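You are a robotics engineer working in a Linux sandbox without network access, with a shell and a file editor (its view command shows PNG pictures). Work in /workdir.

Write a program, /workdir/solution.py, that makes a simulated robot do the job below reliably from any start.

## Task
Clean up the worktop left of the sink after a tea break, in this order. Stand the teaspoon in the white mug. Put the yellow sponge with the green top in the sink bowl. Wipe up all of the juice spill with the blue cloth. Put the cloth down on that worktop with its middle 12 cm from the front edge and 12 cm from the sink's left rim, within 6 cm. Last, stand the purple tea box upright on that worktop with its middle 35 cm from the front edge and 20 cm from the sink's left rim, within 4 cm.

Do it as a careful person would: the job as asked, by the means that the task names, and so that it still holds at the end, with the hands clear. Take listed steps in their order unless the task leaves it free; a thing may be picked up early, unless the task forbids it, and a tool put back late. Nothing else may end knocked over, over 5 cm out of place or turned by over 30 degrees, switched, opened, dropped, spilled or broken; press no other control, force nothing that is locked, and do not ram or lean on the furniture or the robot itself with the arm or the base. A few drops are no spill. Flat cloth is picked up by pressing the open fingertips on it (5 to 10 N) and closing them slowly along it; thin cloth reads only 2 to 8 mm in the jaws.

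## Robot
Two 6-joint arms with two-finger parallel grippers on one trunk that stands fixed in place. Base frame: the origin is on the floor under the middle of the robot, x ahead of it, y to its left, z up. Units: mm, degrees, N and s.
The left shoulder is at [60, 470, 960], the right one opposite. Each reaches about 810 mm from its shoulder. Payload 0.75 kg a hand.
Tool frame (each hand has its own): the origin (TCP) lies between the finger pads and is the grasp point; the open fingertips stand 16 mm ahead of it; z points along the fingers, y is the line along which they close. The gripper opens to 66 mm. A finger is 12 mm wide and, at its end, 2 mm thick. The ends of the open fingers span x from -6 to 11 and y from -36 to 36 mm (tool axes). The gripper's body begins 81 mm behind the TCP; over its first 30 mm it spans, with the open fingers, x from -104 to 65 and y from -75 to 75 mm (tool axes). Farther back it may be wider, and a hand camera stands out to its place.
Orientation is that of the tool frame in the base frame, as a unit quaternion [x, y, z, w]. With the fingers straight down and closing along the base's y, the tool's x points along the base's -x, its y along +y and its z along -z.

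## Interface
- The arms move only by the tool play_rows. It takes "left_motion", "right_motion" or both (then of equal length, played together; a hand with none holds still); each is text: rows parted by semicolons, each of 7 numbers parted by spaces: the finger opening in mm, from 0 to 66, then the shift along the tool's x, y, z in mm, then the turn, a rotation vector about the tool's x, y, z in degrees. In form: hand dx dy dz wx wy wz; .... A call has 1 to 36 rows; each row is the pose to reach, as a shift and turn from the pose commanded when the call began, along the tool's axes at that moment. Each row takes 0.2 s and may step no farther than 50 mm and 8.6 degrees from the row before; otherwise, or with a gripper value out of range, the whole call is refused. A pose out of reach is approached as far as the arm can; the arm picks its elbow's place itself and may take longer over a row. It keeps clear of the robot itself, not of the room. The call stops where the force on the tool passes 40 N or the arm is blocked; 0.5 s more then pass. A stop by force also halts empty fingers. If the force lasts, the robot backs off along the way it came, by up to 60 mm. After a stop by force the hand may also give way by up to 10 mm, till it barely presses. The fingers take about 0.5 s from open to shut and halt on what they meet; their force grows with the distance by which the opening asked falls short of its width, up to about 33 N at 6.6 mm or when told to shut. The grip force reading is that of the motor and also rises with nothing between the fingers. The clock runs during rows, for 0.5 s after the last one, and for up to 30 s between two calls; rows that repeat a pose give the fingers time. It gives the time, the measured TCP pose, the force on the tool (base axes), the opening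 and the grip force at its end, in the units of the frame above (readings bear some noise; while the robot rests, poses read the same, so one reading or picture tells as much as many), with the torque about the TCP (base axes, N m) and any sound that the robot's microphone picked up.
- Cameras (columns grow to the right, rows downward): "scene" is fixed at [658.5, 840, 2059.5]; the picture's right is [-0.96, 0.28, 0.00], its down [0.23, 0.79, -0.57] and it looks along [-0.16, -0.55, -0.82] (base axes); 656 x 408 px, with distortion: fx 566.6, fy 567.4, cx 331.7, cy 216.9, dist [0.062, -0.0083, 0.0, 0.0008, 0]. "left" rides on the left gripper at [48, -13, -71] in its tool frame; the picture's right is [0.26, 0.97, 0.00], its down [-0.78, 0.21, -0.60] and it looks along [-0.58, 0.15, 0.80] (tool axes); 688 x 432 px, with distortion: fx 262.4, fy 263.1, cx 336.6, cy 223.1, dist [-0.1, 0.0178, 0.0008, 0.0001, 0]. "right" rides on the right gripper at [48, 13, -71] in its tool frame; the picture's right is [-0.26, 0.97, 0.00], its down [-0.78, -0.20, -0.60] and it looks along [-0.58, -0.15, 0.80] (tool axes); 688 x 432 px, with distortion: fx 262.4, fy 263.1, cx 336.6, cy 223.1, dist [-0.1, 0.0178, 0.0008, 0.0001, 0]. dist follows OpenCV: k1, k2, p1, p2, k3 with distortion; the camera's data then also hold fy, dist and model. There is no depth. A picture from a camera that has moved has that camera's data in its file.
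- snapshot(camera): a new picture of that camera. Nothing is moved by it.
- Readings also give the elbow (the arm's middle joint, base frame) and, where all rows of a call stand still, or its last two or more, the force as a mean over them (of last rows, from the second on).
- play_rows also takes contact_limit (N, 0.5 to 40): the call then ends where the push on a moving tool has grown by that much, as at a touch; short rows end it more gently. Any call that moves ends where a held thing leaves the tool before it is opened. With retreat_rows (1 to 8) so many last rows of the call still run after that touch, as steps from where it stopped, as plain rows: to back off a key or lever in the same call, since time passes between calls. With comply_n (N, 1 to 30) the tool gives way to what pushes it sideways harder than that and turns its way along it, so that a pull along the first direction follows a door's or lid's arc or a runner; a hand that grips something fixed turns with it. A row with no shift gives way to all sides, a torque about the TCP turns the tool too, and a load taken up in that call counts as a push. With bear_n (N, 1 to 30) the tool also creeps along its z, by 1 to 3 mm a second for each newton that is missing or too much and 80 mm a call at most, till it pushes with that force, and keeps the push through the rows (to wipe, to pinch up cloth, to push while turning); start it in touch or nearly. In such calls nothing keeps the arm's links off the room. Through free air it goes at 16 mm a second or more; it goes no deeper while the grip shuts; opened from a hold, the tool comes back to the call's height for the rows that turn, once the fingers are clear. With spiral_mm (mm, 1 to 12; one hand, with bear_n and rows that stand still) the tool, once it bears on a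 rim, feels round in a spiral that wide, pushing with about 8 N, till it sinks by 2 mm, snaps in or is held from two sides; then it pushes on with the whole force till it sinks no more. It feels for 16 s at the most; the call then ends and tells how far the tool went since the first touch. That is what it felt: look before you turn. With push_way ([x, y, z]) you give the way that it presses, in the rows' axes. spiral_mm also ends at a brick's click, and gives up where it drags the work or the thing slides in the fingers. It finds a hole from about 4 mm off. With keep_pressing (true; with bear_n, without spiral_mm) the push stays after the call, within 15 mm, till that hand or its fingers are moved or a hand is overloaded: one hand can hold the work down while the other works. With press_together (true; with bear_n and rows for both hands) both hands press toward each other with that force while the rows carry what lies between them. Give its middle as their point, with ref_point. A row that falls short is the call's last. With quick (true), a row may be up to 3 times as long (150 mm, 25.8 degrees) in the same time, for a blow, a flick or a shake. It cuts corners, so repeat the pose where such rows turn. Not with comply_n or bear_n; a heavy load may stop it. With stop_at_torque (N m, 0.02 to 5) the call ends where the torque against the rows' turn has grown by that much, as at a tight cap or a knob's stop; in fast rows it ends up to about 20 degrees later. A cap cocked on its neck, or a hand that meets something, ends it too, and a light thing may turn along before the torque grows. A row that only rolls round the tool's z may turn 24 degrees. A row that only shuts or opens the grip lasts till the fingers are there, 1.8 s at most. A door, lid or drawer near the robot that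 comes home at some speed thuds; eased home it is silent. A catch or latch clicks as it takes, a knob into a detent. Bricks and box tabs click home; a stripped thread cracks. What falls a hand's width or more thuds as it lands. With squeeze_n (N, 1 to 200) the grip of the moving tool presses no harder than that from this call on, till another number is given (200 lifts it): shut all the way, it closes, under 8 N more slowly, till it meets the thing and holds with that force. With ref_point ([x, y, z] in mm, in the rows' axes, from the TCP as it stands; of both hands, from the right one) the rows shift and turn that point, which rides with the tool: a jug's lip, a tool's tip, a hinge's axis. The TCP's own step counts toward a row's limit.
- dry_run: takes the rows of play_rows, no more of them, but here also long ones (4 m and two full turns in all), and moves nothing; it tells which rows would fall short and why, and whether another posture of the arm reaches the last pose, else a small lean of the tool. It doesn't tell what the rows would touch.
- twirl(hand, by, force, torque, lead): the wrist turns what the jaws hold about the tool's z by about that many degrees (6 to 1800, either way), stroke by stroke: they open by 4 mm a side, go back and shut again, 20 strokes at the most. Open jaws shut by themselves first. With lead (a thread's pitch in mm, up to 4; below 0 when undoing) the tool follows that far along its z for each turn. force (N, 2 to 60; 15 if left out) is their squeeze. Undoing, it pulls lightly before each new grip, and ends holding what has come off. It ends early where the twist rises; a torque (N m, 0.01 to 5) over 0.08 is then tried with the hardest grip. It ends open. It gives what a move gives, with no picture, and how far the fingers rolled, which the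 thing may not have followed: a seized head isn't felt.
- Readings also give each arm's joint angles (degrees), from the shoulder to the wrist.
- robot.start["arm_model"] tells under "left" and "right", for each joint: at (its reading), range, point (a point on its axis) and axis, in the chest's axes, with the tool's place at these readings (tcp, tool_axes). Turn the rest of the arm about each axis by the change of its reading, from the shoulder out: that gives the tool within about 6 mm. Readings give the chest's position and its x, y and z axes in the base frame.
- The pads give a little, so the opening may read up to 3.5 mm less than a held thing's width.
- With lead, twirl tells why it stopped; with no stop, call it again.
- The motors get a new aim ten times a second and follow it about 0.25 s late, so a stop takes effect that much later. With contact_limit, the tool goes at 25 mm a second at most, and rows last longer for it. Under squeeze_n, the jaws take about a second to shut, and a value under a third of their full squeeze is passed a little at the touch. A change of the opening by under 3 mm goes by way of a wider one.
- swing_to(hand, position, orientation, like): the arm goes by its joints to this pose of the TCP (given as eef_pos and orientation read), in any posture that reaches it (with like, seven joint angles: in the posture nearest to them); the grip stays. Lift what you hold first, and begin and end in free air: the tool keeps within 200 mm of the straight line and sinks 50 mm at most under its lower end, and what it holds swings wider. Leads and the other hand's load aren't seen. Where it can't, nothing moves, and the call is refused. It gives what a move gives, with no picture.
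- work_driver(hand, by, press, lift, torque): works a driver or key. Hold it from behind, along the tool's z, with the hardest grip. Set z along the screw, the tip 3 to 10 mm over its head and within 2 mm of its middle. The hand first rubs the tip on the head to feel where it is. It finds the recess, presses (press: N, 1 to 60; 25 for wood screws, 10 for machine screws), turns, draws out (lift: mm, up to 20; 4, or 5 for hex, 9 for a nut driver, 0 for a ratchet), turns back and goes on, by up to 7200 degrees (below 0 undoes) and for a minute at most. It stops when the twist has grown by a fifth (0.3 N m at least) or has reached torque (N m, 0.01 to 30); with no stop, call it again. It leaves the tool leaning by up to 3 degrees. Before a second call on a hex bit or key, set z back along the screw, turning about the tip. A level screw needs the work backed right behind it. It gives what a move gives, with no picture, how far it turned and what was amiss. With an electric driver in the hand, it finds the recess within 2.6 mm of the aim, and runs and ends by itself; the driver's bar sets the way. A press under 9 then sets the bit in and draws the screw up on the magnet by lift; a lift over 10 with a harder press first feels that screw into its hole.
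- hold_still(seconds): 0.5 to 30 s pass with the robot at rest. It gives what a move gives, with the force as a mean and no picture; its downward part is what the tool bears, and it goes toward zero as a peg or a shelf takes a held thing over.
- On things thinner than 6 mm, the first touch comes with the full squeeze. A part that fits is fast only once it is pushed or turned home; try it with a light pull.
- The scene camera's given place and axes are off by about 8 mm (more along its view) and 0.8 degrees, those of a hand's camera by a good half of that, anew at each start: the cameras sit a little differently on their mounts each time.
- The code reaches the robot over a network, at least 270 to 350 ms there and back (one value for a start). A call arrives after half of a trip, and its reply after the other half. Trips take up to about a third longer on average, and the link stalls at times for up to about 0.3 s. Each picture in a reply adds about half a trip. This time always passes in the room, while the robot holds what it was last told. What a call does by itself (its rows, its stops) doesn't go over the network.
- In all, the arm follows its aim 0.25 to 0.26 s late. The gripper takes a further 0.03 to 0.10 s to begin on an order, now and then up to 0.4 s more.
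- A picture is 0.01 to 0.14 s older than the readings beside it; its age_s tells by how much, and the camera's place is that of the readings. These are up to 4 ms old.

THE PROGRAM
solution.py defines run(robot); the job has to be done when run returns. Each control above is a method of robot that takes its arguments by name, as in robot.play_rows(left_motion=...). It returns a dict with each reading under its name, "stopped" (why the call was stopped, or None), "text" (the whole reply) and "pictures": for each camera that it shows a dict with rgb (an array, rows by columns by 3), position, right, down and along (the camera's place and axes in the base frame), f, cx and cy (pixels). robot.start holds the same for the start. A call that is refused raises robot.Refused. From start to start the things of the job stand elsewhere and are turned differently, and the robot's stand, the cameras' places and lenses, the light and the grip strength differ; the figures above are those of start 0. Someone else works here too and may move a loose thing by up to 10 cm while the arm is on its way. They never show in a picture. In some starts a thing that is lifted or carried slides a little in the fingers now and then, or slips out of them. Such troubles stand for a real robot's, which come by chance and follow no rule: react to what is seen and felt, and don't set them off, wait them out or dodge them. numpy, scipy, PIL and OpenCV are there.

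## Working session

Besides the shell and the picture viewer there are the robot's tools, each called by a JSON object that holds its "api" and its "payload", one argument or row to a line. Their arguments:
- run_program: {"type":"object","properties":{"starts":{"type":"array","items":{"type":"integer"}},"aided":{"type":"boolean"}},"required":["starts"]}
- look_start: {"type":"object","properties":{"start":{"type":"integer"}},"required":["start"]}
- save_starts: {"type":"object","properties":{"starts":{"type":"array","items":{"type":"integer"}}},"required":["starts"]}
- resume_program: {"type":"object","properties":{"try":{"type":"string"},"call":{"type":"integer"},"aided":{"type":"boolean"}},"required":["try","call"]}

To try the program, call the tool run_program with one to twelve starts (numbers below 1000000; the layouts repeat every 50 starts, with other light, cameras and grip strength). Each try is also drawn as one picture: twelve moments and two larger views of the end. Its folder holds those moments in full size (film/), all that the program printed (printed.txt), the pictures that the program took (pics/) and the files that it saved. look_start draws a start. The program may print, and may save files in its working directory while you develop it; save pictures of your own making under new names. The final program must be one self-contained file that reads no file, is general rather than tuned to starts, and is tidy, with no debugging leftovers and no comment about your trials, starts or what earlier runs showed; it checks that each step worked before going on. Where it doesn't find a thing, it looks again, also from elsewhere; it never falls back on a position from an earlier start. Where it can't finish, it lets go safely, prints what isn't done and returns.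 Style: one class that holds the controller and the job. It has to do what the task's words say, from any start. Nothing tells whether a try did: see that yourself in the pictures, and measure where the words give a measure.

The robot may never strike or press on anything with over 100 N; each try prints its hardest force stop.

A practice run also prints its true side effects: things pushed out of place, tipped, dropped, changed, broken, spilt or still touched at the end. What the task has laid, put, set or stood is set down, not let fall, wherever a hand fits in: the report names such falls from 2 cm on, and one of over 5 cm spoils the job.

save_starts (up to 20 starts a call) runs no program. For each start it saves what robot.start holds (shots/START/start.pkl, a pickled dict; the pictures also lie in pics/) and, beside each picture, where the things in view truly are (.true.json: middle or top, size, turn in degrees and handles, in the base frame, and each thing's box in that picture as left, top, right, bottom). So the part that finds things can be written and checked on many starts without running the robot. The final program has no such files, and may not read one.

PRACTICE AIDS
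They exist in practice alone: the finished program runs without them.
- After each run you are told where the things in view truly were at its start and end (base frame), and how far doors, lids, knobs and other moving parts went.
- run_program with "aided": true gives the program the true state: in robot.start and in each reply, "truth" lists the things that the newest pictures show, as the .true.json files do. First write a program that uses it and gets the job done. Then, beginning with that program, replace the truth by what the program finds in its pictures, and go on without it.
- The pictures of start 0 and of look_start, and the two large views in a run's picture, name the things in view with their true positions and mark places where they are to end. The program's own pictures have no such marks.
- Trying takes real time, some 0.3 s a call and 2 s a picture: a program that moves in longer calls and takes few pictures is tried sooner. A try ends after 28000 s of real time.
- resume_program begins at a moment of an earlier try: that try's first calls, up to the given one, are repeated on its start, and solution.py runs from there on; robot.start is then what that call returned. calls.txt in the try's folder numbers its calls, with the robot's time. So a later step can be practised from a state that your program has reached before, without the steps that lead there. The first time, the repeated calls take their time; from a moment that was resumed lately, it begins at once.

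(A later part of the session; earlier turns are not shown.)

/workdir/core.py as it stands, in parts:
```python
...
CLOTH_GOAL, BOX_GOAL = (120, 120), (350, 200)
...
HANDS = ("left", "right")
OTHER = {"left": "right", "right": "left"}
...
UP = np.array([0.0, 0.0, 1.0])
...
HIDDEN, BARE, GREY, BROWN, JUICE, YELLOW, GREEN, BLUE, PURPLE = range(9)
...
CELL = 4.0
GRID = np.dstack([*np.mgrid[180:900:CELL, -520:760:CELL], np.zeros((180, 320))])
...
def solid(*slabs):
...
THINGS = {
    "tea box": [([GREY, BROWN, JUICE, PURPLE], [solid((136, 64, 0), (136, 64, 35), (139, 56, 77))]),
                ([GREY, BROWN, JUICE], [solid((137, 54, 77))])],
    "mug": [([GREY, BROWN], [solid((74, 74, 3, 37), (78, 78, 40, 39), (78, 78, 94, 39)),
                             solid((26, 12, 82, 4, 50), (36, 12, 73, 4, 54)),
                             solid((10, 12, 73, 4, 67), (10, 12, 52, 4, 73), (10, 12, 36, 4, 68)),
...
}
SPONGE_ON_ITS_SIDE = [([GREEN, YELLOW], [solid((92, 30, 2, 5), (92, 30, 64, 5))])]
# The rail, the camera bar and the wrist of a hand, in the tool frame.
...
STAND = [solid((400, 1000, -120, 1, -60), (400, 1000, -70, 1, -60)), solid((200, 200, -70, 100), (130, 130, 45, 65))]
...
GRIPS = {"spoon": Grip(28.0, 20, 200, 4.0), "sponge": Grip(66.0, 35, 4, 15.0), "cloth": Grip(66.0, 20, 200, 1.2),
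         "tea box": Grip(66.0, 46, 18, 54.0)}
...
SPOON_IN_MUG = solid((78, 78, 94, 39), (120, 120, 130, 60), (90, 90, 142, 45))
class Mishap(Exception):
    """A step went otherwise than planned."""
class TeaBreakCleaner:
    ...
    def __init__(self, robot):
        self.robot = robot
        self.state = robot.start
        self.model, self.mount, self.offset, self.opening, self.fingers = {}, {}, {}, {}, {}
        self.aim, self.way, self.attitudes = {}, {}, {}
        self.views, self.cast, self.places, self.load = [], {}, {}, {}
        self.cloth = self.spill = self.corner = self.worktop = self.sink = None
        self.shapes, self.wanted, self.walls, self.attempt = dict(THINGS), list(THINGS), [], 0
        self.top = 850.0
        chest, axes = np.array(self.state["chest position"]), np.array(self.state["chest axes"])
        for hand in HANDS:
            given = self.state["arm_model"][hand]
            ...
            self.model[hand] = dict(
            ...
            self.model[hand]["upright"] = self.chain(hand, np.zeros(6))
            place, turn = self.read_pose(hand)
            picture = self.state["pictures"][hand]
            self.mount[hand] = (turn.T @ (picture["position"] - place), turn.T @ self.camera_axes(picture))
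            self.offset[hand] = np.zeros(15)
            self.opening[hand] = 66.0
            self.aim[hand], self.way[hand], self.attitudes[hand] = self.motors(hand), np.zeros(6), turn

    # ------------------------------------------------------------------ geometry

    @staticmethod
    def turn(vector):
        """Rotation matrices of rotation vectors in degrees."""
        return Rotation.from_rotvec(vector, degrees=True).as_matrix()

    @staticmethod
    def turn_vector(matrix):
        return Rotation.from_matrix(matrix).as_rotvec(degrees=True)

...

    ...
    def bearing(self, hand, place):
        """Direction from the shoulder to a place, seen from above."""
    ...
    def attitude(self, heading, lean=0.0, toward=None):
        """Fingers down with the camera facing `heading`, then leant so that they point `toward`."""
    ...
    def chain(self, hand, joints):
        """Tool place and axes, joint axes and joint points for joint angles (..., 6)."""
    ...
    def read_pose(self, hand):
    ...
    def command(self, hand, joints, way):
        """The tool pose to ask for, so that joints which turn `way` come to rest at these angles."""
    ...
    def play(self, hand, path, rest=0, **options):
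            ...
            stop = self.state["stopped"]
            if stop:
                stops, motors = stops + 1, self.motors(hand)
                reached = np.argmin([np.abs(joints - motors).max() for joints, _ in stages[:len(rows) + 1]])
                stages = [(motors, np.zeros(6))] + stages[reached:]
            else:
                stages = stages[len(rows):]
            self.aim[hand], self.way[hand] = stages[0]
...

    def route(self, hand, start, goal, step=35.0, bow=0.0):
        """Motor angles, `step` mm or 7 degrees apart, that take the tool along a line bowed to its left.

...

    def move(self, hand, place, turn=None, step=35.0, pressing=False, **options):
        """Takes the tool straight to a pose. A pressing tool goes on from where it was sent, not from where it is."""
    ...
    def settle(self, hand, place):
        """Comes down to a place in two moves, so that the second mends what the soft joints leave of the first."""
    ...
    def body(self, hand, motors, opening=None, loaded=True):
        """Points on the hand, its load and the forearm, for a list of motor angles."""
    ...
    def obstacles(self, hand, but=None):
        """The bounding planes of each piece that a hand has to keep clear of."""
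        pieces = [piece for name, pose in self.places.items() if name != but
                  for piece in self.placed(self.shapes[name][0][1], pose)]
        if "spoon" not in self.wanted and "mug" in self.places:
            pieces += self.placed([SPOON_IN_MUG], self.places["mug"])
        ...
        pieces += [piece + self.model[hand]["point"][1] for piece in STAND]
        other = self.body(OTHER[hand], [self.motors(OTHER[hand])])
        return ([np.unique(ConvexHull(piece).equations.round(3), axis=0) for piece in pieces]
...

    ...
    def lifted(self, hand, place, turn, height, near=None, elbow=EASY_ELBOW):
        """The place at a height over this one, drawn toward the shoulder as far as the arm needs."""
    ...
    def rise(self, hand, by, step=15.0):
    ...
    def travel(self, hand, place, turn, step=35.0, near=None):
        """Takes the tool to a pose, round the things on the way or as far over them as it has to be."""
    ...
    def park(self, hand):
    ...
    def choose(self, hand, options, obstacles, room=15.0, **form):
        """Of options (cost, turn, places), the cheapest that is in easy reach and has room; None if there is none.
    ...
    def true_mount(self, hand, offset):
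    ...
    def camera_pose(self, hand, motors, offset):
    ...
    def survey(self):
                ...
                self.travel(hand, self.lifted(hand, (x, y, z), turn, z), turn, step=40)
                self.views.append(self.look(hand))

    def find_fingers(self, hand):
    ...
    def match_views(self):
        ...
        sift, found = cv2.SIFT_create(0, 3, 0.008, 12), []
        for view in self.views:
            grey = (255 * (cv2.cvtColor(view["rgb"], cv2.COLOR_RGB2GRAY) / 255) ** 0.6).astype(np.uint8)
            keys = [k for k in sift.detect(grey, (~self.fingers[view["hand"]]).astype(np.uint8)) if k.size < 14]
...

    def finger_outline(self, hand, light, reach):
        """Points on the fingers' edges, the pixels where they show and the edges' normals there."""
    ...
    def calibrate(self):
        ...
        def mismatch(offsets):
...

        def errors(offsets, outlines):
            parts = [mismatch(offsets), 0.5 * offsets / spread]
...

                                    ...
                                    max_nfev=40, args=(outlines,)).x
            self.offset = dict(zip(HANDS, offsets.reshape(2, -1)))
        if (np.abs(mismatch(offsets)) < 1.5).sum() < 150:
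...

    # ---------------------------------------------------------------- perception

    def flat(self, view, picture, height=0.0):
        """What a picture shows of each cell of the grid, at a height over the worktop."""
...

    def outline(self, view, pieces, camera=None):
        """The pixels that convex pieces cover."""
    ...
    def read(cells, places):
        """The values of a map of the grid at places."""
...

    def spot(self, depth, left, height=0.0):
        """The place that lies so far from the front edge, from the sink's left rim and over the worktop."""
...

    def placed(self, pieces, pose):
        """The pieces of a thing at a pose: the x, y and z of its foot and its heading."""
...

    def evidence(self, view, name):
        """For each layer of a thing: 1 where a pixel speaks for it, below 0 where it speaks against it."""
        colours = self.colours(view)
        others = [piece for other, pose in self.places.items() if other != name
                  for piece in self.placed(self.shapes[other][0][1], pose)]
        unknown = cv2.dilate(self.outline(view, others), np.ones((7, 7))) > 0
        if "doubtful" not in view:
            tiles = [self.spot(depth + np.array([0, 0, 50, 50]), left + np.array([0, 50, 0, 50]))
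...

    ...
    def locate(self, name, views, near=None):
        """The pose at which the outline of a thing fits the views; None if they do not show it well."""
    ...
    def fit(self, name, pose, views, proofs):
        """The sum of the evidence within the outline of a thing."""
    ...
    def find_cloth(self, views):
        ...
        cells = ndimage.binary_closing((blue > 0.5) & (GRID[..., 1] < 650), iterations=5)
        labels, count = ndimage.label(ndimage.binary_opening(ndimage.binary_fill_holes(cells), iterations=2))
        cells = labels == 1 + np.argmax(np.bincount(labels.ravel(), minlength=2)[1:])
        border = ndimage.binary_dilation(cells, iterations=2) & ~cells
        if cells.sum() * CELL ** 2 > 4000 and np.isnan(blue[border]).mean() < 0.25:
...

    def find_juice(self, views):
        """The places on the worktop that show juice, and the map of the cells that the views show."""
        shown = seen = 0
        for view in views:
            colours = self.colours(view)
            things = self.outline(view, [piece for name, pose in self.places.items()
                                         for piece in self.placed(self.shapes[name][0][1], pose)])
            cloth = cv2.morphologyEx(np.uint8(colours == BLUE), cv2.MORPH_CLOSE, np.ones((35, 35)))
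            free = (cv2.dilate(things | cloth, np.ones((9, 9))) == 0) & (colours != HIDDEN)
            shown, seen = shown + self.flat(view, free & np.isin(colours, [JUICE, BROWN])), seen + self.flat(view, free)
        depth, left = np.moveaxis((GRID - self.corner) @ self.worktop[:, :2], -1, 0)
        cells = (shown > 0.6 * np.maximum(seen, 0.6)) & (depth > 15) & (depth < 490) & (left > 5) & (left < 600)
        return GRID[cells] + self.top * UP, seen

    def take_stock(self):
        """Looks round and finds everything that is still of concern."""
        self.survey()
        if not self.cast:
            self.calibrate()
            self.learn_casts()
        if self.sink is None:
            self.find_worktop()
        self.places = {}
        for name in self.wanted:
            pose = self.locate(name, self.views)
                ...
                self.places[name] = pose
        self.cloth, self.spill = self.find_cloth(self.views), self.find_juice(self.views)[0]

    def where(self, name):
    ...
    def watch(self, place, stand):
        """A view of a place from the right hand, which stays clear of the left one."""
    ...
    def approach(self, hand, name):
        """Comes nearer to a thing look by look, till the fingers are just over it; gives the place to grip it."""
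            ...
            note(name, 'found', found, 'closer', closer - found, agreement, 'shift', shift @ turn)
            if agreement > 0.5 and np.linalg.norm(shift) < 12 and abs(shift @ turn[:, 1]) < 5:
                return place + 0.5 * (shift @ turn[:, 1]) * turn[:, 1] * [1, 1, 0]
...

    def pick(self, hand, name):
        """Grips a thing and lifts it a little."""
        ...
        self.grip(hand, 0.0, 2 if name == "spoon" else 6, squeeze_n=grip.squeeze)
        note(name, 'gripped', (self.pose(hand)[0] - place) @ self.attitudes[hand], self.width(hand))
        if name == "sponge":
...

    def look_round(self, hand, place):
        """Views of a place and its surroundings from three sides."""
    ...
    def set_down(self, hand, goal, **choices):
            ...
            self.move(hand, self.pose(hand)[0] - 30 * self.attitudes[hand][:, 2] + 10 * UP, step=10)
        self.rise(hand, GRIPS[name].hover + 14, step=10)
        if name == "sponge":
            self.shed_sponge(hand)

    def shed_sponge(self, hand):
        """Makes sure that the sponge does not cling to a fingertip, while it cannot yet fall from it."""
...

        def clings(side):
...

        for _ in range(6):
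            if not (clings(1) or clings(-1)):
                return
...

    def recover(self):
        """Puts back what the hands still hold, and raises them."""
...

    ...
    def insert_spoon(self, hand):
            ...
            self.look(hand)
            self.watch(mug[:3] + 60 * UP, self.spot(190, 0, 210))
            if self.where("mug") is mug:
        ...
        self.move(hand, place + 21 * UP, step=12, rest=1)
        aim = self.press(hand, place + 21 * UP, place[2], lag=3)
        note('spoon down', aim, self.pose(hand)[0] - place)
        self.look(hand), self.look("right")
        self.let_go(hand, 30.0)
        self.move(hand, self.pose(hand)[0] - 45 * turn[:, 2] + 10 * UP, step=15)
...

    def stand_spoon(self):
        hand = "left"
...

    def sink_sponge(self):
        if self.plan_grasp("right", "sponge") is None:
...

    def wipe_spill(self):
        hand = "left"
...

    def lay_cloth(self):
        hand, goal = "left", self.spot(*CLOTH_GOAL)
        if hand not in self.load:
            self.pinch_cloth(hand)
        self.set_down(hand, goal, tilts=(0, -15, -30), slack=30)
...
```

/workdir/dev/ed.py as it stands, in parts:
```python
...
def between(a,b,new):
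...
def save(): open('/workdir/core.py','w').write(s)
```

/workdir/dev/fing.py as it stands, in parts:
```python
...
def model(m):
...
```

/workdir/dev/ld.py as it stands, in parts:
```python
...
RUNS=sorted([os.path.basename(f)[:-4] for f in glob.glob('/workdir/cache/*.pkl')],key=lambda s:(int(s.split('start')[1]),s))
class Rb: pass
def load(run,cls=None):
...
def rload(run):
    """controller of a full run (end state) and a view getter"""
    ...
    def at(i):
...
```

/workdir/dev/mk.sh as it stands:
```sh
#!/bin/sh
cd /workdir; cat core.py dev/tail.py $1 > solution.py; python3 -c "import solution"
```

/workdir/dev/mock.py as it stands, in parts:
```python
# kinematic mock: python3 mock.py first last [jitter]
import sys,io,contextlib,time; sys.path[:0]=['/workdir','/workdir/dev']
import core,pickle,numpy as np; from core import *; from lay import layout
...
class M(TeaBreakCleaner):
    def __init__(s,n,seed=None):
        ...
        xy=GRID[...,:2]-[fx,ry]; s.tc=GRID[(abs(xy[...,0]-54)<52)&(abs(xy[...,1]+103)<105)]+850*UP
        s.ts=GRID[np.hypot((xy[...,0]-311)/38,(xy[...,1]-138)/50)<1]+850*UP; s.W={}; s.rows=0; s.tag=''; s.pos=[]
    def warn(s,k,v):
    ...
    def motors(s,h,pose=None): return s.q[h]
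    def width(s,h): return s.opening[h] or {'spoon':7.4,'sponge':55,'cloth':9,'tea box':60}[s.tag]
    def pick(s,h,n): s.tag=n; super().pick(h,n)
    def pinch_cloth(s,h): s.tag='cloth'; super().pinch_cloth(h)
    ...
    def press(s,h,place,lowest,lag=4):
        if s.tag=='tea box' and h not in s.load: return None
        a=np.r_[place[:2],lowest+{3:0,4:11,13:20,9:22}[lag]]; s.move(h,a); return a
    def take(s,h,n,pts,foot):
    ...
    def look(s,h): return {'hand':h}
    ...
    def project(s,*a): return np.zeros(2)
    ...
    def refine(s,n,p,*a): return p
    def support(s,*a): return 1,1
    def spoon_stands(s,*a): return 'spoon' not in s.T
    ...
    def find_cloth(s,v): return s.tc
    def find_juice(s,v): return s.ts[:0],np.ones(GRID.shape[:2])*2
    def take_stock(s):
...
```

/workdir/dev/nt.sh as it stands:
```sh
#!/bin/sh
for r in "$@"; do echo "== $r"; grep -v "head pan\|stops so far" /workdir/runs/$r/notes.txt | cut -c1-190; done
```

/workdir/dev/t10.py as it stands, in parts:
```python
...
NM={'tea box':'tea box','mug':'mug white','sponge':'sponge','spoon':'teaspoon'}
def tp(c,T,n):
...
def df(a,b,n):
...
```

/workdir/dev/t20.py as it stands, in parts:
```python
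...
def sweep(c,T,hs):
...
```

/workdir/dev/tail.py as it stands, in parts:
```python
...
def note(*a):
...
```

```bash
cd /workdir && cat > /tmp/e.py <<'E'
import sys; sys.path.insert(0,'/workdir/dev'); import ed; from ed import *
# calibration with plain priors
between("        def errors(offsets, outlines):","            self.offset = dict(zip(HANDS",'''        def errors(offsets, outlines, tolerance):
            parts = [mismatch(offsets)]
            for hand, offset, (points, pixels, normals) in zip(HANDS, offsets.reshape(2, -1), outlines):
                shown = self.project(self.robot.start["pictures"][hand], points, self.true_mount(hand, offset))
                parts.append(((shown - pixels) * normals).sum(1))
            misses = np.concatenate(parts) / tolerance
            return np.r_[tolerance * np.sign(misses) * np.sqrt(np.log1p(misses ** 2)), offsets / spread]

        offsets = np.zeros(len(spread))
        for reach, tolerance in ((35, 6.0), (15, 2.0), (4, 0.7)):
            outlines = [self.finger_outline(hand, light[hand], reach) for hand in HANDS]
            offsets = least_squares(errors, offsets, x_scale=spread, max_nfev=30, args=(outlines, tolerance)).x
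''')
between('''        for view in self.views:
            view["eye"], view["axes"] = self.camera_pose(view["hand"]''',"    # ---------------------------------------------------------------- perception",'''        self.apply_offsets()

    def apply_offsets(self):
        for view in self.views:
            view["eye"], view["axes"] = self.camera_pose(view["hand"], view["motors"], self.offset[view["hand"]])
        self.attitudes = {hand: self.pose(hand)[1] for hand in HANDS}

    def level_arms(self):
        """Mends each arm's height, so that its views of the flat spill agree best at the height of the worktop."""
        heights = np.arange(-8.0, 9.0)
        for hand in HANDS:
            views, blurs = [view for view in self.views if view["hand"] == hand], []
            for height in heights:
                share = np.nan_to_num(self.share(views, [JUICE, BROWN], height))[self.soiled]
                blurs.append((share * (1 - share)).sum() / (share.sum() + 1) + 1e-4 * height ** 2)
            self.offset[hand][14] -= heights[np.argmin(blurs)]
            note('level', hand, heights[np.argmin(blurs)])
        self.apply_offsets()

''')
rep("self.cloth = self.spill = self.corner","self.cloth = self.spill = self.soiled = self.corner")
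between("    def find_juice(self, views):","    def take_stock(self):",'''    def find_juice(self, views):
        """Notes where juice is left. Once the spill is known, a pale smear counts too, and so does what is hidden."""
        stains = [JUICE, BROWN] if self.soiled is None else [JUICE, BROWN, GREY]
        covers = self.pieces() + [self.body(hand, [self.motors(hand)]) for hand in self.load]
        shown = seen = 0
        for view in views:
            colours = self.colours(view)
            cloth = cv2.morphologyEx(np.uint8(colours == BLUE), cv2.MORPH_CLOSE, np.ones((35, 35)))
            free = (cv2.dilate(self.outline(view, covers) | cloth, np.ones((13, 13))) == 0) & (colours != HIDDEN)
            shown, seen = shown + self.flat(view, free & np.isin(colours, stains)), seen + self.flat(view, free)
        depth, left = np.moveaxis((GRID - self.corner) @ self.worktop[:, :2], -1, 0)
        cells = (shown > 0.6 * np.maximum(seen, 0.6)) & (depth > 15) & (depth < 490) & (left > 12) & (left < 600)
        if self.soiled is not None:
            self.spill = (cells | self.spill & (seen < 0.6)) & self.soiled
        elif self.largest(cells).sum() * CELL ** 2 > 400:
            self.soiled = ndimage.distance_transform_edt(~self.largest(cells)) * CELL < 70
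            self.spill = cells & self.soiled
            self.level_arms()

''')
rep('''        labels, count = ndimage.label(ndimage.binary_opening(ndimage.binary_fill_holes(cells), iterations=2))
        cells = labels == 1 + np.argmax(np.bincount(labels.ravel(), minlength=2)[1:])
''','''        cells = self.largest(ndimage.binary_opening(ndimage.binary_fill_holes(cells), iterations=2))
''')
rep('''    def spot(self, depth, left''','''    @staticmethod
    def largest(cells):
        """The largest connected patch of these cells."""
        labels = ndimage.label(cells)[0]
        return labels == 1 + np.argmax(np.bincount(labels.ravel(), minlength=2)[1:])

    def spot(self, depth, left''')
rep('''    def evidence(self, view, name):''','''    def pieces(self, but=None):
        """The convex pieces of all that is known to be on the worktop."""
        pieces = [piece for name, pose in self.places.items() if name != but
                  for piece in self.placed(self.shapes[name][0][1], pose)]
        if self.cloth is not None and but != "cloth":
            rim = self.cloth[ConvexHull(self.cloth[:, :2]).vertices]
            pieces.append(np.r_[rim, rim + 35 * UP])
        return pieces

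    def evidence(self, view, name):''')
rep('''        others = [piece for other, pose in self.places.items() if other != name
                  for piece in self.placed(self.shapes[other][0][1], pose)]
        unknown = cv2.dilate(self.outline(view, others), np.ones((7, 7))) > 0
''','''        unknown = cv2.dilate(self.outline(view, self.pieces(name)), np.ones((7, 7))) > 0
''')
between('''        pieces = [piece for name, pose in self.places.items() if name != but
                  for piece in self.placed(self.shapes[name][0][1], pose)]
        if "spoon" not in self.wanted''',"        other = self.body(OTHER",'''        pieces = self.pieces(but) + [piece + self.model[hand]["point"][1] for piece in STAND]
        if "mug" in self.places and "spoon" not in [*self.places, *(load["name"] for load in self.load.values())]:
            pieces += self.placed([SPOON_IN_MUG], self.places["mug"])
''')
rep('''        self.places = {}
        for name in self.wanted:''','''        self.places, self.cloth = {}, self.find_cloth(self.views)
        for name in self.wanted:''')
rep('''        self.cloth, self.spill = self.find_cloth(self.views), self.find_juice(self.views)[0]
''','''        self.find_juice(self.views)
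''')
# singular wrist
rep('''            if stop:
                stops, motors = stops + 1, self.motors(hand)
                reached = np.argmin([np.abs(joints - motors).max() for joints, _ in stages[:len(rows) + 1]])
                stages = [(motors, np.zeros(6))] + stages[reached:]
            else:
''','''            place, turn = self.read_pose(hand)
            reached = np.argmin(np.linalg.norm(places - place, axis=1) + 200 * np.linalg.norm(turns - turn, axis=(1, 2)))
            if stop:
                stops, stages = stops + 1, [(self.motors(hand), np.zeros(6))] + stages[reached:]
            elif "out of reach" in self.state["text"]:
                # Rows may fall short where the wrist passes through straight; the joints get past that.
                stages = stages[min(reached + 4, len(stages) - 1):]
                self.swing(hand, self.command(hand, *stages[0]))
            else:
''')
rep('''    def route(self, hand''','''    def swing(self, hand, motors):
        place, turn = self.chain(hand, motors)[:2]
        self.state = self.robot.swing_to(hand=hand, position=place.tolist(), like=np.insert(motors, 2, 0).tolist(),
                                         orientation=Rotation.from_matrix(turn).as_quat().tolist())

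    def route(self, hand''')
rep("if agreement > 0.5 and np.linalg.norm(shift) < 12",'if agreement > (0.1 if name == "spoon" else 0.5) and np.linalg.norm(shift) < 12')
between("    def pick(self, hand, name):","        note(name, 'gripped'",'''    def straddle_box(self, hand, place):
        """The open fingers are barely wider than the box, so they feel their way past its rim."""
        grip, across = GRIPS["tea box"], self.attitudes[hand][:, 1]
        for aside in (0, -2.5, 2.5, -5, 5):
            above = place + (grip.hover - 3) * UP + aside * across
            if aside:
                self.rise(hand, above[2] + 10 - self.pose(hand)[0][2])
                self.settle(hand, above)
            if self.press(hand, above, above[2] - 21) is None:
                self.move(hand, place + aside * across, step=6, rest=1)
                self.grip(hand, 50.0, 4, squeeze_n=grip.squeeze)
                if self.width(hand) > grip.least and self.pose(hand)[0][2] < place[2] + 12:
                    return
                self.grip(hand, grip.opening)
            note('box blocked', self.pose(hand)[0] - above, self.width(hand))
        raise Mishap("the fingers do not get past the rim of the tea box")

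    def pick(self, hand, name):
        """Grips a thing and lifts it a little."""
        place, grip = self.approach(hand, name), GRIPS[name]
        above = place + (grip.hover - 3) * UP
        self.move(hand, above, rest=1)
        if name == "spoon":
            # The handle is flat, so the fingertips shut along the worktop.
            aim = self.press(hand, above, place[2] - 10)
            if aim is not None:
                self.grip(hand, 15.0)
                self.move(hand, aim - 3 * UP, rest=1, pressing=True)
        elif name == "tea box":
            self.straddle_box(hand, place)
        else:
            self.move(hand, place, step=6, rest=1)
        self.grip(hand, 0.0, 6 if name == "sponge" else 2, squeeze_n=grip.squeeze)
''')
between('''        self.rise(hand, GRIPS[name].hover + 14, step=10)
        if name == "sponge":''',"    def shed_sponge",'''        self.rise(hand, 60 if name == "tea box" else 38, step=10)
        if name == "sponge":
            self.shed_sponge(hand)

''')
between('''        for _ in range(6):
            if not (clings(1)''',"    def recover",'''        for depth, twist in product((20, 10), ((), (25, -25, 0), (-25, 25, 0))):
            if not (clings(1) or clings(-1)):
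                return
            self.move(hand, place - depth * UP, turn, step=12)
            self.grip(hand, 34.0, 2)
            self.grip(hand, 66.0, 2)
            for by in twist:
                self.move(hand, place - 24 * UP, turn @ self.turn(by * UP))
            self.move(hand, place, turn, step=10)

''')
# spoon check
rep('''SPONGE_ON_ITS_SIDE =''','''# What shows of a spoon that stands in the mug, from the mug's foot.
SPOON_HANDLE = [([GREY, BROWN], [solid((4, 6, 100, 2, 37), (4, 7, 127, 2, 49))])]
SPONGE_ON_ITS_SIDE =''')
rep("self.shapes, self.wanted, self.walls, self.attempt = dict(THINGS), list(THINGS), [], 0","""self.shapes, self.wanted = dict(THINGS, handle=SPOON_HANDLE), list(THINGS)
        self.walls, self.attempt = [], 0""")
rep('''            self.look(hand)
            self.watch(mug''','''            self.watch(mug''')
rep('''        self.look(hand), self.look("right")
''','')
rep("aim = self.press(hand, place + 21 * UP, place[2], lag=3)","aim = self.press(hand, place + 21 * UP, place[2] - 3, lag=3)")
between("    def stand_spoon(self):","    def sink_sponge(self):",'''    def spoon_stands(self, hand):
        """Whether the spoon's handle shows over the mug's rim."""
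        views = self.look_round(hand, self.where("mug")[:3] + 110 * UP)
        proofs = [self.evidence(view, "handle") for view in views]
        poses = [np.r_[self.where("mug")[:3], heading] for heading in range(0, 360, 3)]
        pose = self.refine("handle", max(poses, key=lambda p: self.fit("handle", p, views, proofs)), views, proofs)
        shown, agreement = self.support("handle", pose, views, proofs)
        note('handle', pose - poses[0], shown, agreement)
        return shown > 0.4 and agreement > 0.2 and np.linalg.norm(pose[:3] - poses[0][:3]) < 15

    def stand_spoon(self):
        hand = "left"
        self.park("right")
        if not (self.attempt and self.spoon_stands(hand)):
            self.pick(hand, "spoon")
            self.insert_spoon(hand)
            self.park("right")
            if not self.spoon_stands(hand):
                raise Mishap("the spoon is not to be seen in the mug")
        self.places.pop("spoon", None)
        self.wanted.remove("spoon")

''')
between("    def wipe_spill(self):","    def lay_cloth(self):",'''    def plan_strokes(self, hand, spill):
        """The turn of the hand and the corners of a path to and fro over these places."""
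        middle, options = spill.mean(0), []
        for spin, lean, margin, inward in product(range(-60, 61, 15), (47, 41), (35, 20, 5), (0, 10, 20, 30)):
            heading = self.bearing(hand, middle) + spin
            turn, axes = self.attitude(heading, lean), self.turn(heading * UP)
            (near, right, _), (far, left, _) = np.percentile((spill - middle) @ axes, (0, 100), axis=0)
            lanes = (near + far) / 2 + np.repeat([0, -0.3, 0.3, 0], 2) * max(far - near, 60)
            ends = np.tile([right - margin, left + margin, left + margin, right - margin], 2)
            tips = np.c_[np.minimum(lanes, lanes.max() - inward), ends, np.full(8, 15)]
            cost = 0.05 * abs(spin) + 0.3 * (47 - lean) + 0.3 * (35 - margin) + 0.3 * inward
            options.append((cost, turn, middle + tips @ axes.T - turn @ [8, 0, 16]))
        choice = self.choose(hand, options, self.obstacles(hand))
        if choice is None:
            raise Mishap("the cloth cannot get at the spill")
        return choice[1:]

    def wipe_spill(self):
        hand = "left"
        if self.spill is None:
            raise Mishap("the spill is not to be seen")
        for lag in (11, 14, 14, 16, 16, 16):
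            if self.spill.sum() < 2:
                return
            self.park("right")
            if hand not in self.load:
                self.pinch_cloth(hand)
            spill = GRID[self.spill] + self.top * UP
            turn, places = self.plan_strokes(hand, spill)
            self.travel(hand, self.lifted(hand, places[0], turn, places[0][2] + 40), turn, step=25)
            self.move(hand, places[0] + 12 * UP, step=10, rest=1)
            aim = self.press(hand, places[0] + 12 * UP, places[0][2] - 25, lag)
            if aim is None:
                raise Mishap("the cloth does not meet the worktop")
            note('wipe', aim - places[0], self.pose(hand)[0])
            for place in places[1:]:
                self.move(hand, place + aim - places[0], step=12, pressing=True)
            self.rise(hand, 50)
            self.travel(hand, self.pose(hand)[0] - 170 * self.heading(self.bearing(hand, aim)) + 110 * UP, turn, 25)
            stands = self.spot(120, -70, 220), self.spot(250, -80, 190)
            self.find_juice([self.watch(spill.mean(0), stand) for stand in stands])
            note('juice left', self.spill.sum())
        if self.spill.sum() >= 2:
            raise Mishap("some juice is left")

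''')
rep('''        hand, goal = "left", self.spot(*CLOTH_GOAL)
''','''        hand, goal = "left", self.spot(*CLOTH_GOAL)
        self.park("right")
''')
save()
s=open('/workdir/dev/mock.py').read()
s=s.replace("    def find_juice(s,v): return s.ts[:0],np.ones(GRID.shape[:2])*2","    def find_juice(s,v): s.spill=s.ts=s.ts&False")
s=s.replace("s.ts=GRID[np.hypot((xy[...,0]-311)/38,(xy[...,1]-138)/50)<1]+850*UP","s.ts=np.hypot((xy[...,0]-311)/38,(xy[...,1]-138)/50)<1")
s=s.replace("{3:0,4:11,13:20,9:22}[lag]","{3:3,4:11,13:20}.get(lag,22)").replace("return s.opening[h] or {","return s.opening[h]%50 and s.opening[h] or {")
open('/workdir/dev/mock.py','w').write(s)
E
python3 /tmp/e.py; python3 dev/mock.py 0 19 | cut -c1-220; cat dev/t10.py
```

```text
0  spol:ln12,e73 spor:ln10,e55 clol:ln45,e54 d0 teal:ln48,e72 d0   4s
1  spol:ln7,e78 spol:ln0,e58 spor:ln15,e55 clol:ln45,e64 d0 teal:ln48,e133 d0   4s
2  spol:ln0,e60 spor:ln25,e55 clol:ln45,e54 d0 teal:ln48,e62 d0   3s
3  spol:ln0,e62 spor:ln30,e60 clol:ln45,e54 d0 teal:ln48,e80 d16   4s
4  spol:ln0,e82 spor:ln10,e62 clol:ln45,e53 d0 teal:ln44,e135 d0   4s
5  spol:ln0,e58 spor:ln0,e65 clol:ln45,e48 d15 teal:ln44,e131 d0 {'folded@insert_sp<stand_spo': -152, 'folded@rise<insert_sp<stand_spo': -152}  4s
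6  spol:ln10,e72 spor:ln40,e52 clol:ln45,e64 d0 teal:ln48,e139 d0   5s
7  spol:ln0,e54 spor:ln40,e50 clol:ln45,e54 d0 teal:ln48,e116 d0 {'hit tea box@wipe_spil': -5}  4s
8  spol:ln0,e47 spol:ln0,e73 spor:ln25,e60 clol:ln45,e54 d0 teal:ln48,e130 d8   5s
9  spol:ln14,e54 spor:ln15,e56 clol:ln45,e53 d0 teal:ln48,e126 d0   4s
10  spol:ln10,e92 spor:ln10,e57 clol:ln45,e65 d0 teal:ln48,e131 d0   4s
11  spol:ln0,e68 spor:ln5,e55 clol:ln45,e48 d0 teal:ln48,e128 d0   4s
12  spol:ln21,e59 spol:ln0,e67 spor:ln15,e55 clol:ln45,e48 d0 teal:ln48,e123 d0   4s
13  spol:ln0,e77 spor:ln10,e59 clol:ln45,e48 d0 teal:ln48,e81 d0   4s
14  spol:ln0,e81 spor:ln15,e55 clol:ln45,e64 d0 teal:ln48,e139 d0   4s
15  spol:ln7,e73 spor:ln10,e61 clol:ln45,e53 d0 teal:ln48,e128 d0   4s
16  spol:ln10,e76 spor:ln10,e56 clol:ln45,e53 d0 teal:ln48,e90 d0   5s
17  spol:ln7,e51 spor:ln10,e48 clol:ln45,e53 d0 teal:ln48,e73 d0   4s
18  spol:ln14,e47 spor:ln10,e55 clol:ln45,e48 d0 teal:ln48,e133 d0 {'folded@insert_sp<stand_spo': -151, 'folded@rise<insert_sp<stand_spo': -151}  3s
19  spol:ln40,e77 spor:ln20,e54 clol:ln45,e48 d30 teal:ln48,e70 d0 {'top@press<pick<pick<stand_spo': 6, 'top@pick<pick<stand_spo': 3, 'top@rise<pick<pick<stand_spo': 3}  4s
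from ld import *
NM={'tea box':'tea box','mug':'mug white','sponge':'sponge','spoon':'teaspoon'}
def tp(c,T,n):
    t=T[NM[n]]; p=t.get('centre',t.get('top'))
    if 'corners' in t: C=np.array(t['corners']); yaw=c.angle(max([C[1]-C[0],C[2]-C[1]],key=lambda v:np.linalg.norm(v[:2])))
    else: yaw=t['yaw']
    return np.array([p[0],p[1],850,yaw])
def df(a,b,n):
    if a is None or b is None: return '        None'
    d=(a-b)[[0,1,3]]; m=180 if n in('tea box','sponge') else 360; d[2]=(d[2]+m/2)%m-m/2; return '%4.0f%4.0f%4.0f'%tuple(d)
if __name__=='__main__':
  for run in RUNS:
    c,T=load(run); t=time.time(); c.learn_casts(); c.find_worktop(); o='%2s'%run[9:]+' %3.0f%3.0f %4.0f'%(*(c.corner[:2]-[T['fx'],T['ry']]),c.sink)
    for n in NM:
        c.places[n]=c.locate(n,c.views); o+=' |'+df(c.places[n],tp(c,T,n),n)+' %.2f %.2f'%c.quality
    k=c.find_cloth(c.views); j=c.find_juice(c.views)[0]; o+=' %s %s %s'%((k.mean(0)-T['blue cloth']['centre'])[:2].round(),(j.mean(0)-c.corner)[:2].round(),np.ptp(j,axis=0)[:2])
    print(o,'%.1fs'%(time.time()-t))
    if 0:
        o=' '*14
        for n,k in(('tea box',17),('mug',18),('sponge',3),('spoon',16)): o+=' |'+df(c.locate(n,[c.all[k]]),c.places[n],n)+' %.2f %.2f'%c.quality
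        print(o)
```

```bash
cd /workdir && cat > dev/t21.py <<'E'
from t10 import *
from t20 import sweep
N=[]; core.note=lambda *a:N.append(a)
for run in RUNS[int(sys.argv[1])::2]:
    c,T=load(run); c.offset={h:np.zeros(15) for h in core.HANDS}; c.survey=lambda:0; N.clear(); t=time.time(); c.take_stock(); t=time.time()-t
    o='%2s'%run[9:]+' %3.0f%3.0f %4.0f'%(*(c.corner[:2]-[T['fx'],T['ry']]),c.sink)
    for n in NM:
        p=tp(c,T,n); p[:3]+=45*c.heading(p[3])*(n=='spoon'); o+=' |'+df(c.places.get(n),p,n)
    print(o,(c.cloth.mean(0)-T['blue cloth']['centre'])[:2].round(),c.spill.sum(),[int(a[2]) for a in N],sweep(c,T,['left']),sweep(c,T,['right']),'%.0fs'%t,flush=True)
E
cd dev; (python3 t21.py 0 > /tmp/o0 & python3 t21.py 1 > /tmp/o1; wait); cat /tmp/o0 /tmp/o1; cat > /tmp/b.py <<'E'
import sys; sys.path.insert(0,'/workdir/dev')
from ld import *
for run,I in (('018_start1',(89,91,93)),('018_start7',(73,75,77)),('018_start19',(76,78,80)),('018_start5',(74,76,78))):
    c,r=rload(run); c.shapes['handle']=core.SPOON_HANDLE; c.cloth=None; c.places={'mug':c.places['mug']}
    S=[c.at(i) for i,x in enumerate(r.L[:36]) if x[0]=='snapshot'][7:16]; c.places={}; c.places['mug']=c.locate('mug',S)
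    for V in ([c.at(i) for i in I],S,S[3:6]):
        c.look_round=lambda *a:V; print(run,c.spoon_stands('left'))
E
python3 /tmp/b.py | paste - -
```

```text
 0  -9 -1  115 |  -5   0   0 |  -5   2  -1 |  -3   0   0 |  -6   1   0 [-2.  2.] 366 [2, 2] 0.0 1.0 12s
 1  -8  1  116 |   1  -1   0 |   2  -3   0 |  -1   0  -1 |   3  -3  -0 [-2.  2.] 363 [0, 2] -1.0 1.0 11s
 3 -11  3  115 |  -7   6   0 |  -7   4   0 |  -7   4  -0 |  -7   6  -1 [-7.  5.] 366 [0, -1] 0.0 0.0 11s
 5  -5 -1  116 |   4  -8  -1 |   6  -6   0 |   1  -4  -1 |   3  -6   0 [-1. -2.] 370 [-1, 0] -1.0 0.0 10s
 6  -8 -4  116 |   1  -3  -2 |   6  -4  -2 |   0  -4  -1 |   4  -9   2 [-1. -1.] 360 [4, 4] 0.0 3.0 11s
 7  -2 -1  116 |   4  -1   1 |   6  -3  -2 |   3  -2  -0 |   4  -5   2 [ 2. -0.] 373 [1, -1] -1.0 0.0 18s
11  -9  2  119 |  -4  -2   0 |  -4  -1   1 |  -2   3  -0 |  -3   3   0 [-1.  4.] 362 [1, 3] 0.0 0.0 11s
15  -5 -1  116 |   4  -2   0 |   7  -4   0 |   3  -2  -1 |   5  -2  -0 [0. 0.] 377 [2, 2] 0.0 -1.0 11s
19  -9  0  115 |  -4   1   1 |  -5   0   0 |  -5  -1  -0 |  -3  -1   2 [-4.  1.] 366 [-2, -3] 0.0 0.0 10s
 1  -8  1  116 |   1  -1  -0 |   3  -2   0 |  -1  -0  -1 |   2  -3   0 [-1.  3.] 363 [-1, -1] 0.0 -1.0 12s
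 2 -11 -1  114 |  -6  -1   0 |  -4  -0  -1 |  -7  -0  -0 |  -5   1  -0 [-8.  1.] 374 [0, 2] 1.0 -1.0 11s
 4 -10  4  117 |  -5   2   0 |  -4   2   0 |  -4   2   1 |  -3   3   1 [-2.  4.] 366 [-2, -2] 0.0 0.0 10s
 5  -5 -1  117 |   4  -6  -0 |   6  -7  -1 |   1  -3  -1 |   3  -5  -0 [-1. -2.] 369 [-1, 1] 0.0 0.0 12s
 7  -3 -2  115 |   3  -2   0 |   4  -4  -2 |   2  -3  -0 |   2  -6   1 [ 1. -0.] 372 [-1, -1] 0.0 1.0 11s
 9  -4  0  117 |   4  -1   0 |   5  -3  -0 |   3  -1  -0 |   2  -2  -0 [2. 1.] 364 [1, 1] 1.0 -1.0 18s
12  -7  1  117 |   0  -1   1 |   1  -1   1 |  -1  -1   0 |   1  -3   2 [-1. -1.] 366 [0, 1] 0.0 0.0 11s
17  -6  2  118 |   2   1   0 |   1   2  -0 |   2   1   0 |   2   0   1 [3. 2.] 366 [1, -1] 0.0 2.0 11s
19  -9  0  115 |  -4   0   1 |  -6  -1   0 |  -5  -1  -0 |  -4  -2   2 [-4.  1.] 364 [-2, -2] 0.0 -1.0 11s
handle [ -0.2  -1.    0.  351. ] 1.0 0.9940681	018_start1 True
handle [  4.5   0.    0.  207. ] 0.0 0.0	018_start1 False
handle [  0.   0.   0. 192.] 0.0 0.0	018_start1 False
handle [  2.2  -1.1   0.  333.5] 1.0 0.9946307	018_start7 True
handle [  0.   0.   0. 198.] 0.0 0.0	018_start7 False
handle [  0.   0.   0. 153.] 0.0 0.0	018_start7 False
handle [  4.9  -2.5   0.  333. ] 1.0 0.99453914	018_start19 True
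handle [-11.4  25.6   0.  294. ] 0.0 0.0	018_start19 False
handle [ 0.  0.  0. 54.] 0.0 0.0	018_start19 False
handle [  2.4  -1.7   0.  325. ] 1.0 0.99319154	018_start5 True
handle [ 35.3 -27.2   0.  152. ] 0.0 0.0	018_start5 False
handle [ 0.  0.  0. 96.] 0.0 0.0	018_start5 False
```

```bash
cd /workdir && sh dev/mk.sh
```

```text
(no output)
```

{"api": "run_program", "payload": {
  "starts": [0,1,3,8,12,16,18,6],
  "aided": true
}}

```text
start 0: the program ran to its end; ended at 525 s after 298 calls; force stops 0; side effects: none; picture: runs/019_start0/film.png
truly, at the start (base frame, mm): teaspoon middle [510.0, 293.0, 857.0], turned -106.0 degrees; mug white top [532.0, 424.0, 857.0], turned 177.0 degrees; sponge middle [367.0, 27.0, 866.0]; sink bowl top [676.0, -267.0, 712.0], turned -90.0 degrees; blue cloth middle [394.0, -153.0, 856.0], its own corners [[345.0, -40.0, 851.0], [347.0, -58.0, 860.0], [361.0, -43.0, 857.0], [359.0, -48.0, 855.0]], 27% lying open; tea box middle [386.0, 227.0, 889.0], turned 94.0 degrees; mug middle [514.0, 425.0, 897.0], turned 177.0 degrees
truly, at the end (base frame, mm): teaspoon middle [546.0, 412.0, 919.0], turned 128.0 degrees; mug white top [532.0, 424.0, 857.0], turned 177.0 degrees; sponge middle [600.0, -209.0, 742.0]; sink bowl top [676.0, -267.0, 712.0], turned -90.0 degrees; blue cloth middle [469.0, 63.0, 861.0], its own corners [[353.0, 29.0, 851.0], [370.0, 35.0, 856.0], [359.0, 55.0, 853.0], [363.0, 46.0, 854.0]], 23% lying open; tea box middle [683.0, 156.0, 889.0], turned 153.0 degrees; mug middle [514.0, 425.0, 897.0], turned 177.0 degrees
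truly, parts that move: tap lever turns from 0 (shut) to 24 (open) degrees: -0 at the start, -0 to -0 on the way, -0 at the end; tap spout turns from 0 (shut) to 100 (open) degrees: 0 at the start, 0 to 0 on the way, 0 at the end
stand the tea box at its place: the fingers do not get past the rim of the tea box
The job is done.

start 1: the program ran to its end; ended at 494 s after 280 calls; force stops 0; side effects: none; picture: runs/019_start1/film.png
truly, at the start (base frame, mm): teaspoon middle [491.0, 179.0, 857.0], turned -6.0 degrees; mug white top [588.0, 416.0, 857.0], turned -108.0 degrees; sponge middle [389.0, 38.0, 866.0]; sink bowl top [626.0, -267.0, 712.0], turned -90.0 degrees; blue cloth middle [344.0, -153.0, 856.0], its own corners [[295.0, -40.0, 851.0], [297.0, -58.0, 860.0], [311.0, -43.0, 857.0], [309.0, -48.0, 855.0]], 27% lying open; left worktop top [638.0, 580.0, 850.0], turned -90.0 degrees; tea box middle [321.0, 216.0, 889.0], turned 89.0 degrees; mug middle [583.0, 399.0, 897.0], turned -108.0 degrees
truly, at the end (base frame, mm): teaspoon middle [607.0, 416.0, 919.0], turned 171.0 degrees; mug white top [588.0, 416.0, 857.0], turned -108.0 degrees; sponge middle [591.0, -186.0, 726.0]; sink bowl top [626.0, -267.0, 712.0], turned -90.0 degrees; blue cloth middle [416.0, 51.0, 863.0], its own corners [[301.0, 16.0, 852.0], [315.0, 26.0, 872.0], [303.0, 37.0, 869.0], [309.0, 30.0, 867.0]], 23% lying open; left worktop top [638.0, 580.0, 850.0], turned -90.0 degrees; tea box middle [629.0, 151.0, 889.0], turned -29.0 degrees; mug middle [583.0, 399.0, 897.0], turned -108.0 degrees
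truly, parts that move: tap spout turns from 0 (shut) to 100 (open) degrees: 0 at the start, 0 to 0 on the way, 0 at the end; tap lever turns from 0 (shut) to 24 (open) degrees: -0 at the start, -0 to -0 on the way, -0 at the end
The job is done.

start 3: the program ran to its end; ended at 363 s after 205 calls; force stops 0; side effects: none; picture: runs/019_start3/film.png
truly, at the start (base frame, mm): teaspoon middle [487.0, 178.0, 857.0], turned 80.0 degrees; mug white top [594.0, 303.0, 857.0], turned 13.0 degrees; sponge middle [391.0, 80.0, 866.0]; sink bowl top [675.0, -267.0, 712.0], turned -90.0 degrees; blue cloth middle [394.0, -153.0, 856.0], its own corners [[345.0, -40.0, 851.0], [347.0, -58.0, 860.0], [361.0, -43.0, 857.0], [359.0, -48.0, 855.0]], 27% lying open; left worktop top [688.0, 580.0, 850.0], turned -90.0 degrees; tea box middle [371.0, 229.0, 889.0], turned -93.0 degrees; mug middle [611.0, 307.0, 897.0], turned 13.0 degrees
truly, at the end (base frame, mm): teaspoon middle [613.0, 297.0, 920.0], turned 167.0 degrees; mug white top [594.0, 303.0, 857.0], turned 13.0 degrees; sponge middle [605.0, -212.0, 742.0]; sink bowl top [675.0, -267.0, 712.0], turned -90.0 degrees; blue cloth middle [464.0, 61.0, 864.0], its own corners [[373.0, -2.0, 851.0], [370.0, 18.0, 878.0], [359.0, 25.0, 865.0], [369.0, 17.0, 864.0]], 21% lying open; left worktop top [688.0, 580.0, 850.0], turned -90.0 degrees; tea box middle [666.0, 150.0, 889.0], turned -176.0 degrees; mug middle [611.0, 307.0, 897.0], turned 13.0 degrees
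truly, parts that move: tap lever turns from 0 (shut) to 24 (open) degrees: -0 at the start, -0 to -0 on the way, -0 at the end; left sink cupboard door turns from 0 (shut) to 105 (open) degrees: 0 at the start, 0 to 0 on the way, 0 at the end; tap spout turns from 0 (shut) to 100 (open) degrees: 0 at the start, 0 to 0 on the way, 0 at the end
The job is done.

start 8: the program ran to its end; ended at 537 s after 286 calls; force stops 0; side effects: none; picture: runs/019_start8/film.png
truly, at the start (base frame, mm): teaspoon middle [524.0, 186.0, 857.0], turned 88.0 degrees; mug white top [621.0, 321.0, 857.0], turned 108.0 degrees; sponge middle [399.0, 96.0, 866.0]; sink bowl top [676.0, -267.0, 712.0], turned -90.0 degrees; blue cloth middle [394.0, -153.0, 856.0], its own corners [[345.0, -40.0, 851.0], [347.0, -58.0, 860.0], [361.0, -43.0, 857.0], [359.0, -48.0, 855.0]], 27% lying open; left worktop top [688.0, 580.0, 850.0], turned -90.0 degrees; tea box middle [413.0, 231.0, 889.0], turned 170.0 degrees; mug middle [615.0, 338.0, 897.0], turned 108.0 degrees
truly, at the end (base frame, mm): teaspoon middle [639.0, 306.0, 921.0], turned 145.0 degrees; sponge middle [608.0, -210.0, 742.0]; sink bowl top [676.0, -267.0, 712.0], turned -90.0 degrees; blue cloth middle [460.0, 57.0, 861.0], its own corners [[342.0, 82.0, 851.0], [359.0, 80.0, 867.0], [361.0, 102.0, 853.0], [359.0, 93.0, 854.0]], 24% lying open; tea box middle [672.0, 144.0, 889.0], turned 168.0 degrees
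truly, parts that move: tap lever turns from 0 (shut) to 24 (open) degrees: -0 at the start, -0 to -0 on the way, -0 at the end; tap spout turns from 0 (shut) to 100 (open) degrees: 0 at the start, 0 to 0 on the way, 0 at the end
stand the teaspoon in the mug: the left arm was stopped: stopped in row 9 (left hand): the held thing left the tool; the commanded pose is now the measured one
The job is done.

start 12: the program ran to its end; ended at 414 s after 224 calls; force stops 0; side effects: none; picture: runs/019_start12/film.png
truly, at the start (base frame, mm): teaspoon middle [514.0, 14.0, 857.0], turned -90.0 degrees; mug white top [602.0, 270.0, 857.0], turned -61.0 degrees; sponge middle [388.0, 64.0, 866.0]; sink bowl top [625.0, -317.0, 712.0], turned -90.0 degrees; blue cloth middle [344.0, -203.0, 856.0], its own corners [[295.0, -90.0, 851.0], [297.0, -108.0, 860.0], [311.0, -93.0, 857.0], [309.0, -98.0, 855.0]], 27% lying open; left worktop top [638.0, 530.0, 850.0], turned -90.0 degrees; tea box middle [383.0, 176.0, 889.0], turned 174.0 degrees; mug middle [611.0, 254.0, 897.0], turned -61.0 degrees
truly, at the end (base frame, mm): teaspoon middle [621.0, 258.0, 921.0], turned 144.0 degrees; mug white top [602.0, 270.0, 857.0], turned -61.0 degrees; sponge middle [554.0, -258.0, 726.0]; sink bowl top [625.0, -317.0, 712.0], turned -90.0 degrees; blue cloth middle [407.0, 12.0, 865.0], its own corners [[298.0, 7.0, 851.0], [308.0, -8.0, 880.0], [299.0, -8.0, 873.0], [309.0, -18.0, 869.0]], 21% lying open; left worktop top [638.0, 530.0, 850.0], turned -90.0 degrees; tea box middle [619.0, 97.0, 889.0], turned 177.0 degrees
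truly, parts that move: tap lever turns from 0 (shut) to 24 (open) degrees: -0 at the start, -0 to -0 on the way, -0 at the end; tap spout turns from 0 (shut) to 100 (open) degrees: 0 at the start, 0 to 0 on the way, 0 at the end
The job is done.

start 16: the program ran to its end; ended at 441 s after 252 calls; force stops 0; side effects: none; picture: runs/019_start16/film.png
truly, at the start (base frame, mm): teaspoon middle [501.0, 220.0, 857.0], turned -73.0 degrees; sponge middle [390.0, 11.0, 866.0]; sink bowl top [626.0, -317.0, 712.0], turned -90.0 degrees; blue cloth middle [344.0, -203.0, 856.0], its own corners [[295.0, -90.0, 851.0], [297.0, -108.0, 860.0], [311.0, -93.0, 857.0], [309.0, -98.0, 855.0]], 27% lying open; left worktop top [638.0, 530.0, 850.0], turned -90.0 degrees; tea box middle [341.0, 173.0, 889.0], turned -147.0 degrees; sink plug middle [632.0, 830.0, 873.0], turned -90.0 degrees
truly, at the end (base frame, mm): teaspoon middle [674.0, 251.0, 919.0], turned 159.0 degrees; mug white top [657.0, 258.0, 857.0], turned 157.0 degrees; sponge middle [560.0, -257.0, 726.0]; sink bowl top [626.0, -317.0, 712.0], turned -90.0 degrees; blue cloth middle [414.0, 14.0, 865.0], its own corners [[321.0, -54.0, 851.0], [317.0, -25.0, 871.0], [305.0, -10.0, 868.0], [312.0, -18.0, 867.0]], 23% lying open; left worktop top [638.0, 530.0, 850.0], turned -90.0 degrees; tea box middle [630.0, 104.0, 889.0], turned -19.0 degrees
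truly, parts that move: tap lever turns from 0 (shut) to 24 (open) degrees: -0 at the start, -0 to -0 on the way, -0 at the end; left sink cupboard door turns from 0 (shut) to 105 (open) degrees: 0 at the start, 0 to 0 on the way, 0 at the end; tap spout turns from 0 (shut) to 100 (open) degrees: 0 at the start, 0 to 0 on the way, 0 at the end
The job is done.

start 18: the program ran to its end; ended at 582 s after 326 calls; force stops 0; side effects: none; picture: runs/019_start18/film.png
truly, at the start (base frame, mm): teaspoon middle [574.0, 157.0, 857.0], turned -139.0 degrees; sponge middle [351.0, 20.0, 866.0]; sink bowl top [625.0, -317.0, 712.0], turned -90.0 degrees; blue cloth middle [344.0, -203.0, 856.0], its own corners [[295.0, -90.0, 851.0], [297.0, -108.0, 860.0], [311.0, -93.0, 857.0], [309.0, -98.0, 855.0]], 27% lying open; left worktop top [638.0, 530.0, 850.0], turned -90.0 degrees; tea box middle [357.0, 180.0, 889.0], turned -67.0 degrees; sink plug middle [632.0, 830.0, 873.0], turned -90.0 degrees
truly, at the end (base frame, mm): teaspoon middle [612.0, 329.0, 922.0], turned 160.0 degrees; sponge middle [558.0, -263.0, 725.0]; sink bowl top [625.0, -317.0, 712.0], turned -90.0 degrees; blue cloth middle [407.0, 8.0, 866.0], its own corners [[322.0, -56.0, 854.0], [312.0, -25.0, 891.0], [299.0, -18.0, 887.0], [307.0, -23.0, 886.0]], 21% lying open; left worktop top [638.0, 530.0, 850.0], turned -90.0 degrees; tea box middle [630.0, 100.0, 889.0], turned -34.0 degrees; mug middle [590.0, 319.0, 897.0], turned -92.0 degrees
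truly, parts that move: tap lever turns from 0 (shut) to 24 (open) degrees: -0 at the start, -0 to -0 on the way, -0 at the end; left sink cupboard door turns from 0 (shut) to 105 (open) degrees: 0 at the start, 0 to 0 on the way, 0 at the end; tap spout turns from 0 (shut) to 100 (open) degrees: 0 at the start, 0 to 0 on the way, 0 at the end
stand the teaspoon in the mug: the spoon has left the fingers
The job is done.

start 6: the program ran to its end; ended at 412 s after 232 calls; force stops 0; side effects: none; picture: runs/019_start6/film.png
truly, at the start (base frame, mm): teaspoon middle [514.0, 185.0, 857.0], turned -101.0 degrees; mug white top [483.0, 420.0, 857.0], turned 169.0 degrees; sponge middle [326.0, 87.0, 866.0]; sink bowl top [626.0, -267.0, 712.0], turned -90.0 degrees; blue cloth middle [344.0, -153.0, 856.0], its own corners [[295.0, -40.0, 851.0], [297.0, -58.0, 860.0], [311.0, -43.0, 857.0], [309.0, -48.0, 855.0]], 27% lying open; left worktop top [638.0, 580.0, 850.0], turned -90.0 degrees; tea box middle [319.0, 216.0, 889.0], turned -78.0 degrees; mug middle [465.0, 423.0, 897.0], turned 169.0 degrees
truly, at the end (base frame, mm): mug white top [483.0, 420.0, 857.0], turned 169.0 degrees; sponge middle [555.0, -207.0, 725.0]; sink bowl top [626.0, -267.0, 712.0], turned -90.0 degrees; blue cloth middle [421.0, 54.0, 862.0], its own corners [[351.0, -39.0, 851.0], [348.0, -16.0, 874.0], [336.0, -15.0, 866.0], [347.0, -20.0, 865.0]], 24% lying open; left worktop top [638.0, 580.0, 850.0], turned -90.0 degrees; tea box middle [629.0, 145.0, 889.0], turned -31.0 degrees; mug middle [465.0, 423.0, 897.0], turned 169.0 degrees
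truly, parts that move: tap spout turns from 0 (shut) to 100 (open) degrees: 0 at the start, 0 to 0 on the way, 0 at the end; tap lever turns from 0 (shut) to 24 (open) degrees: -0 at the start, -0 to -0 on the way, -0 at the end; left sink cupboard door turns from 0 (shut) to 105 (open) degrees: 0 at the start, 0 to 0 on the way, 0 at the end
The job is done.
```

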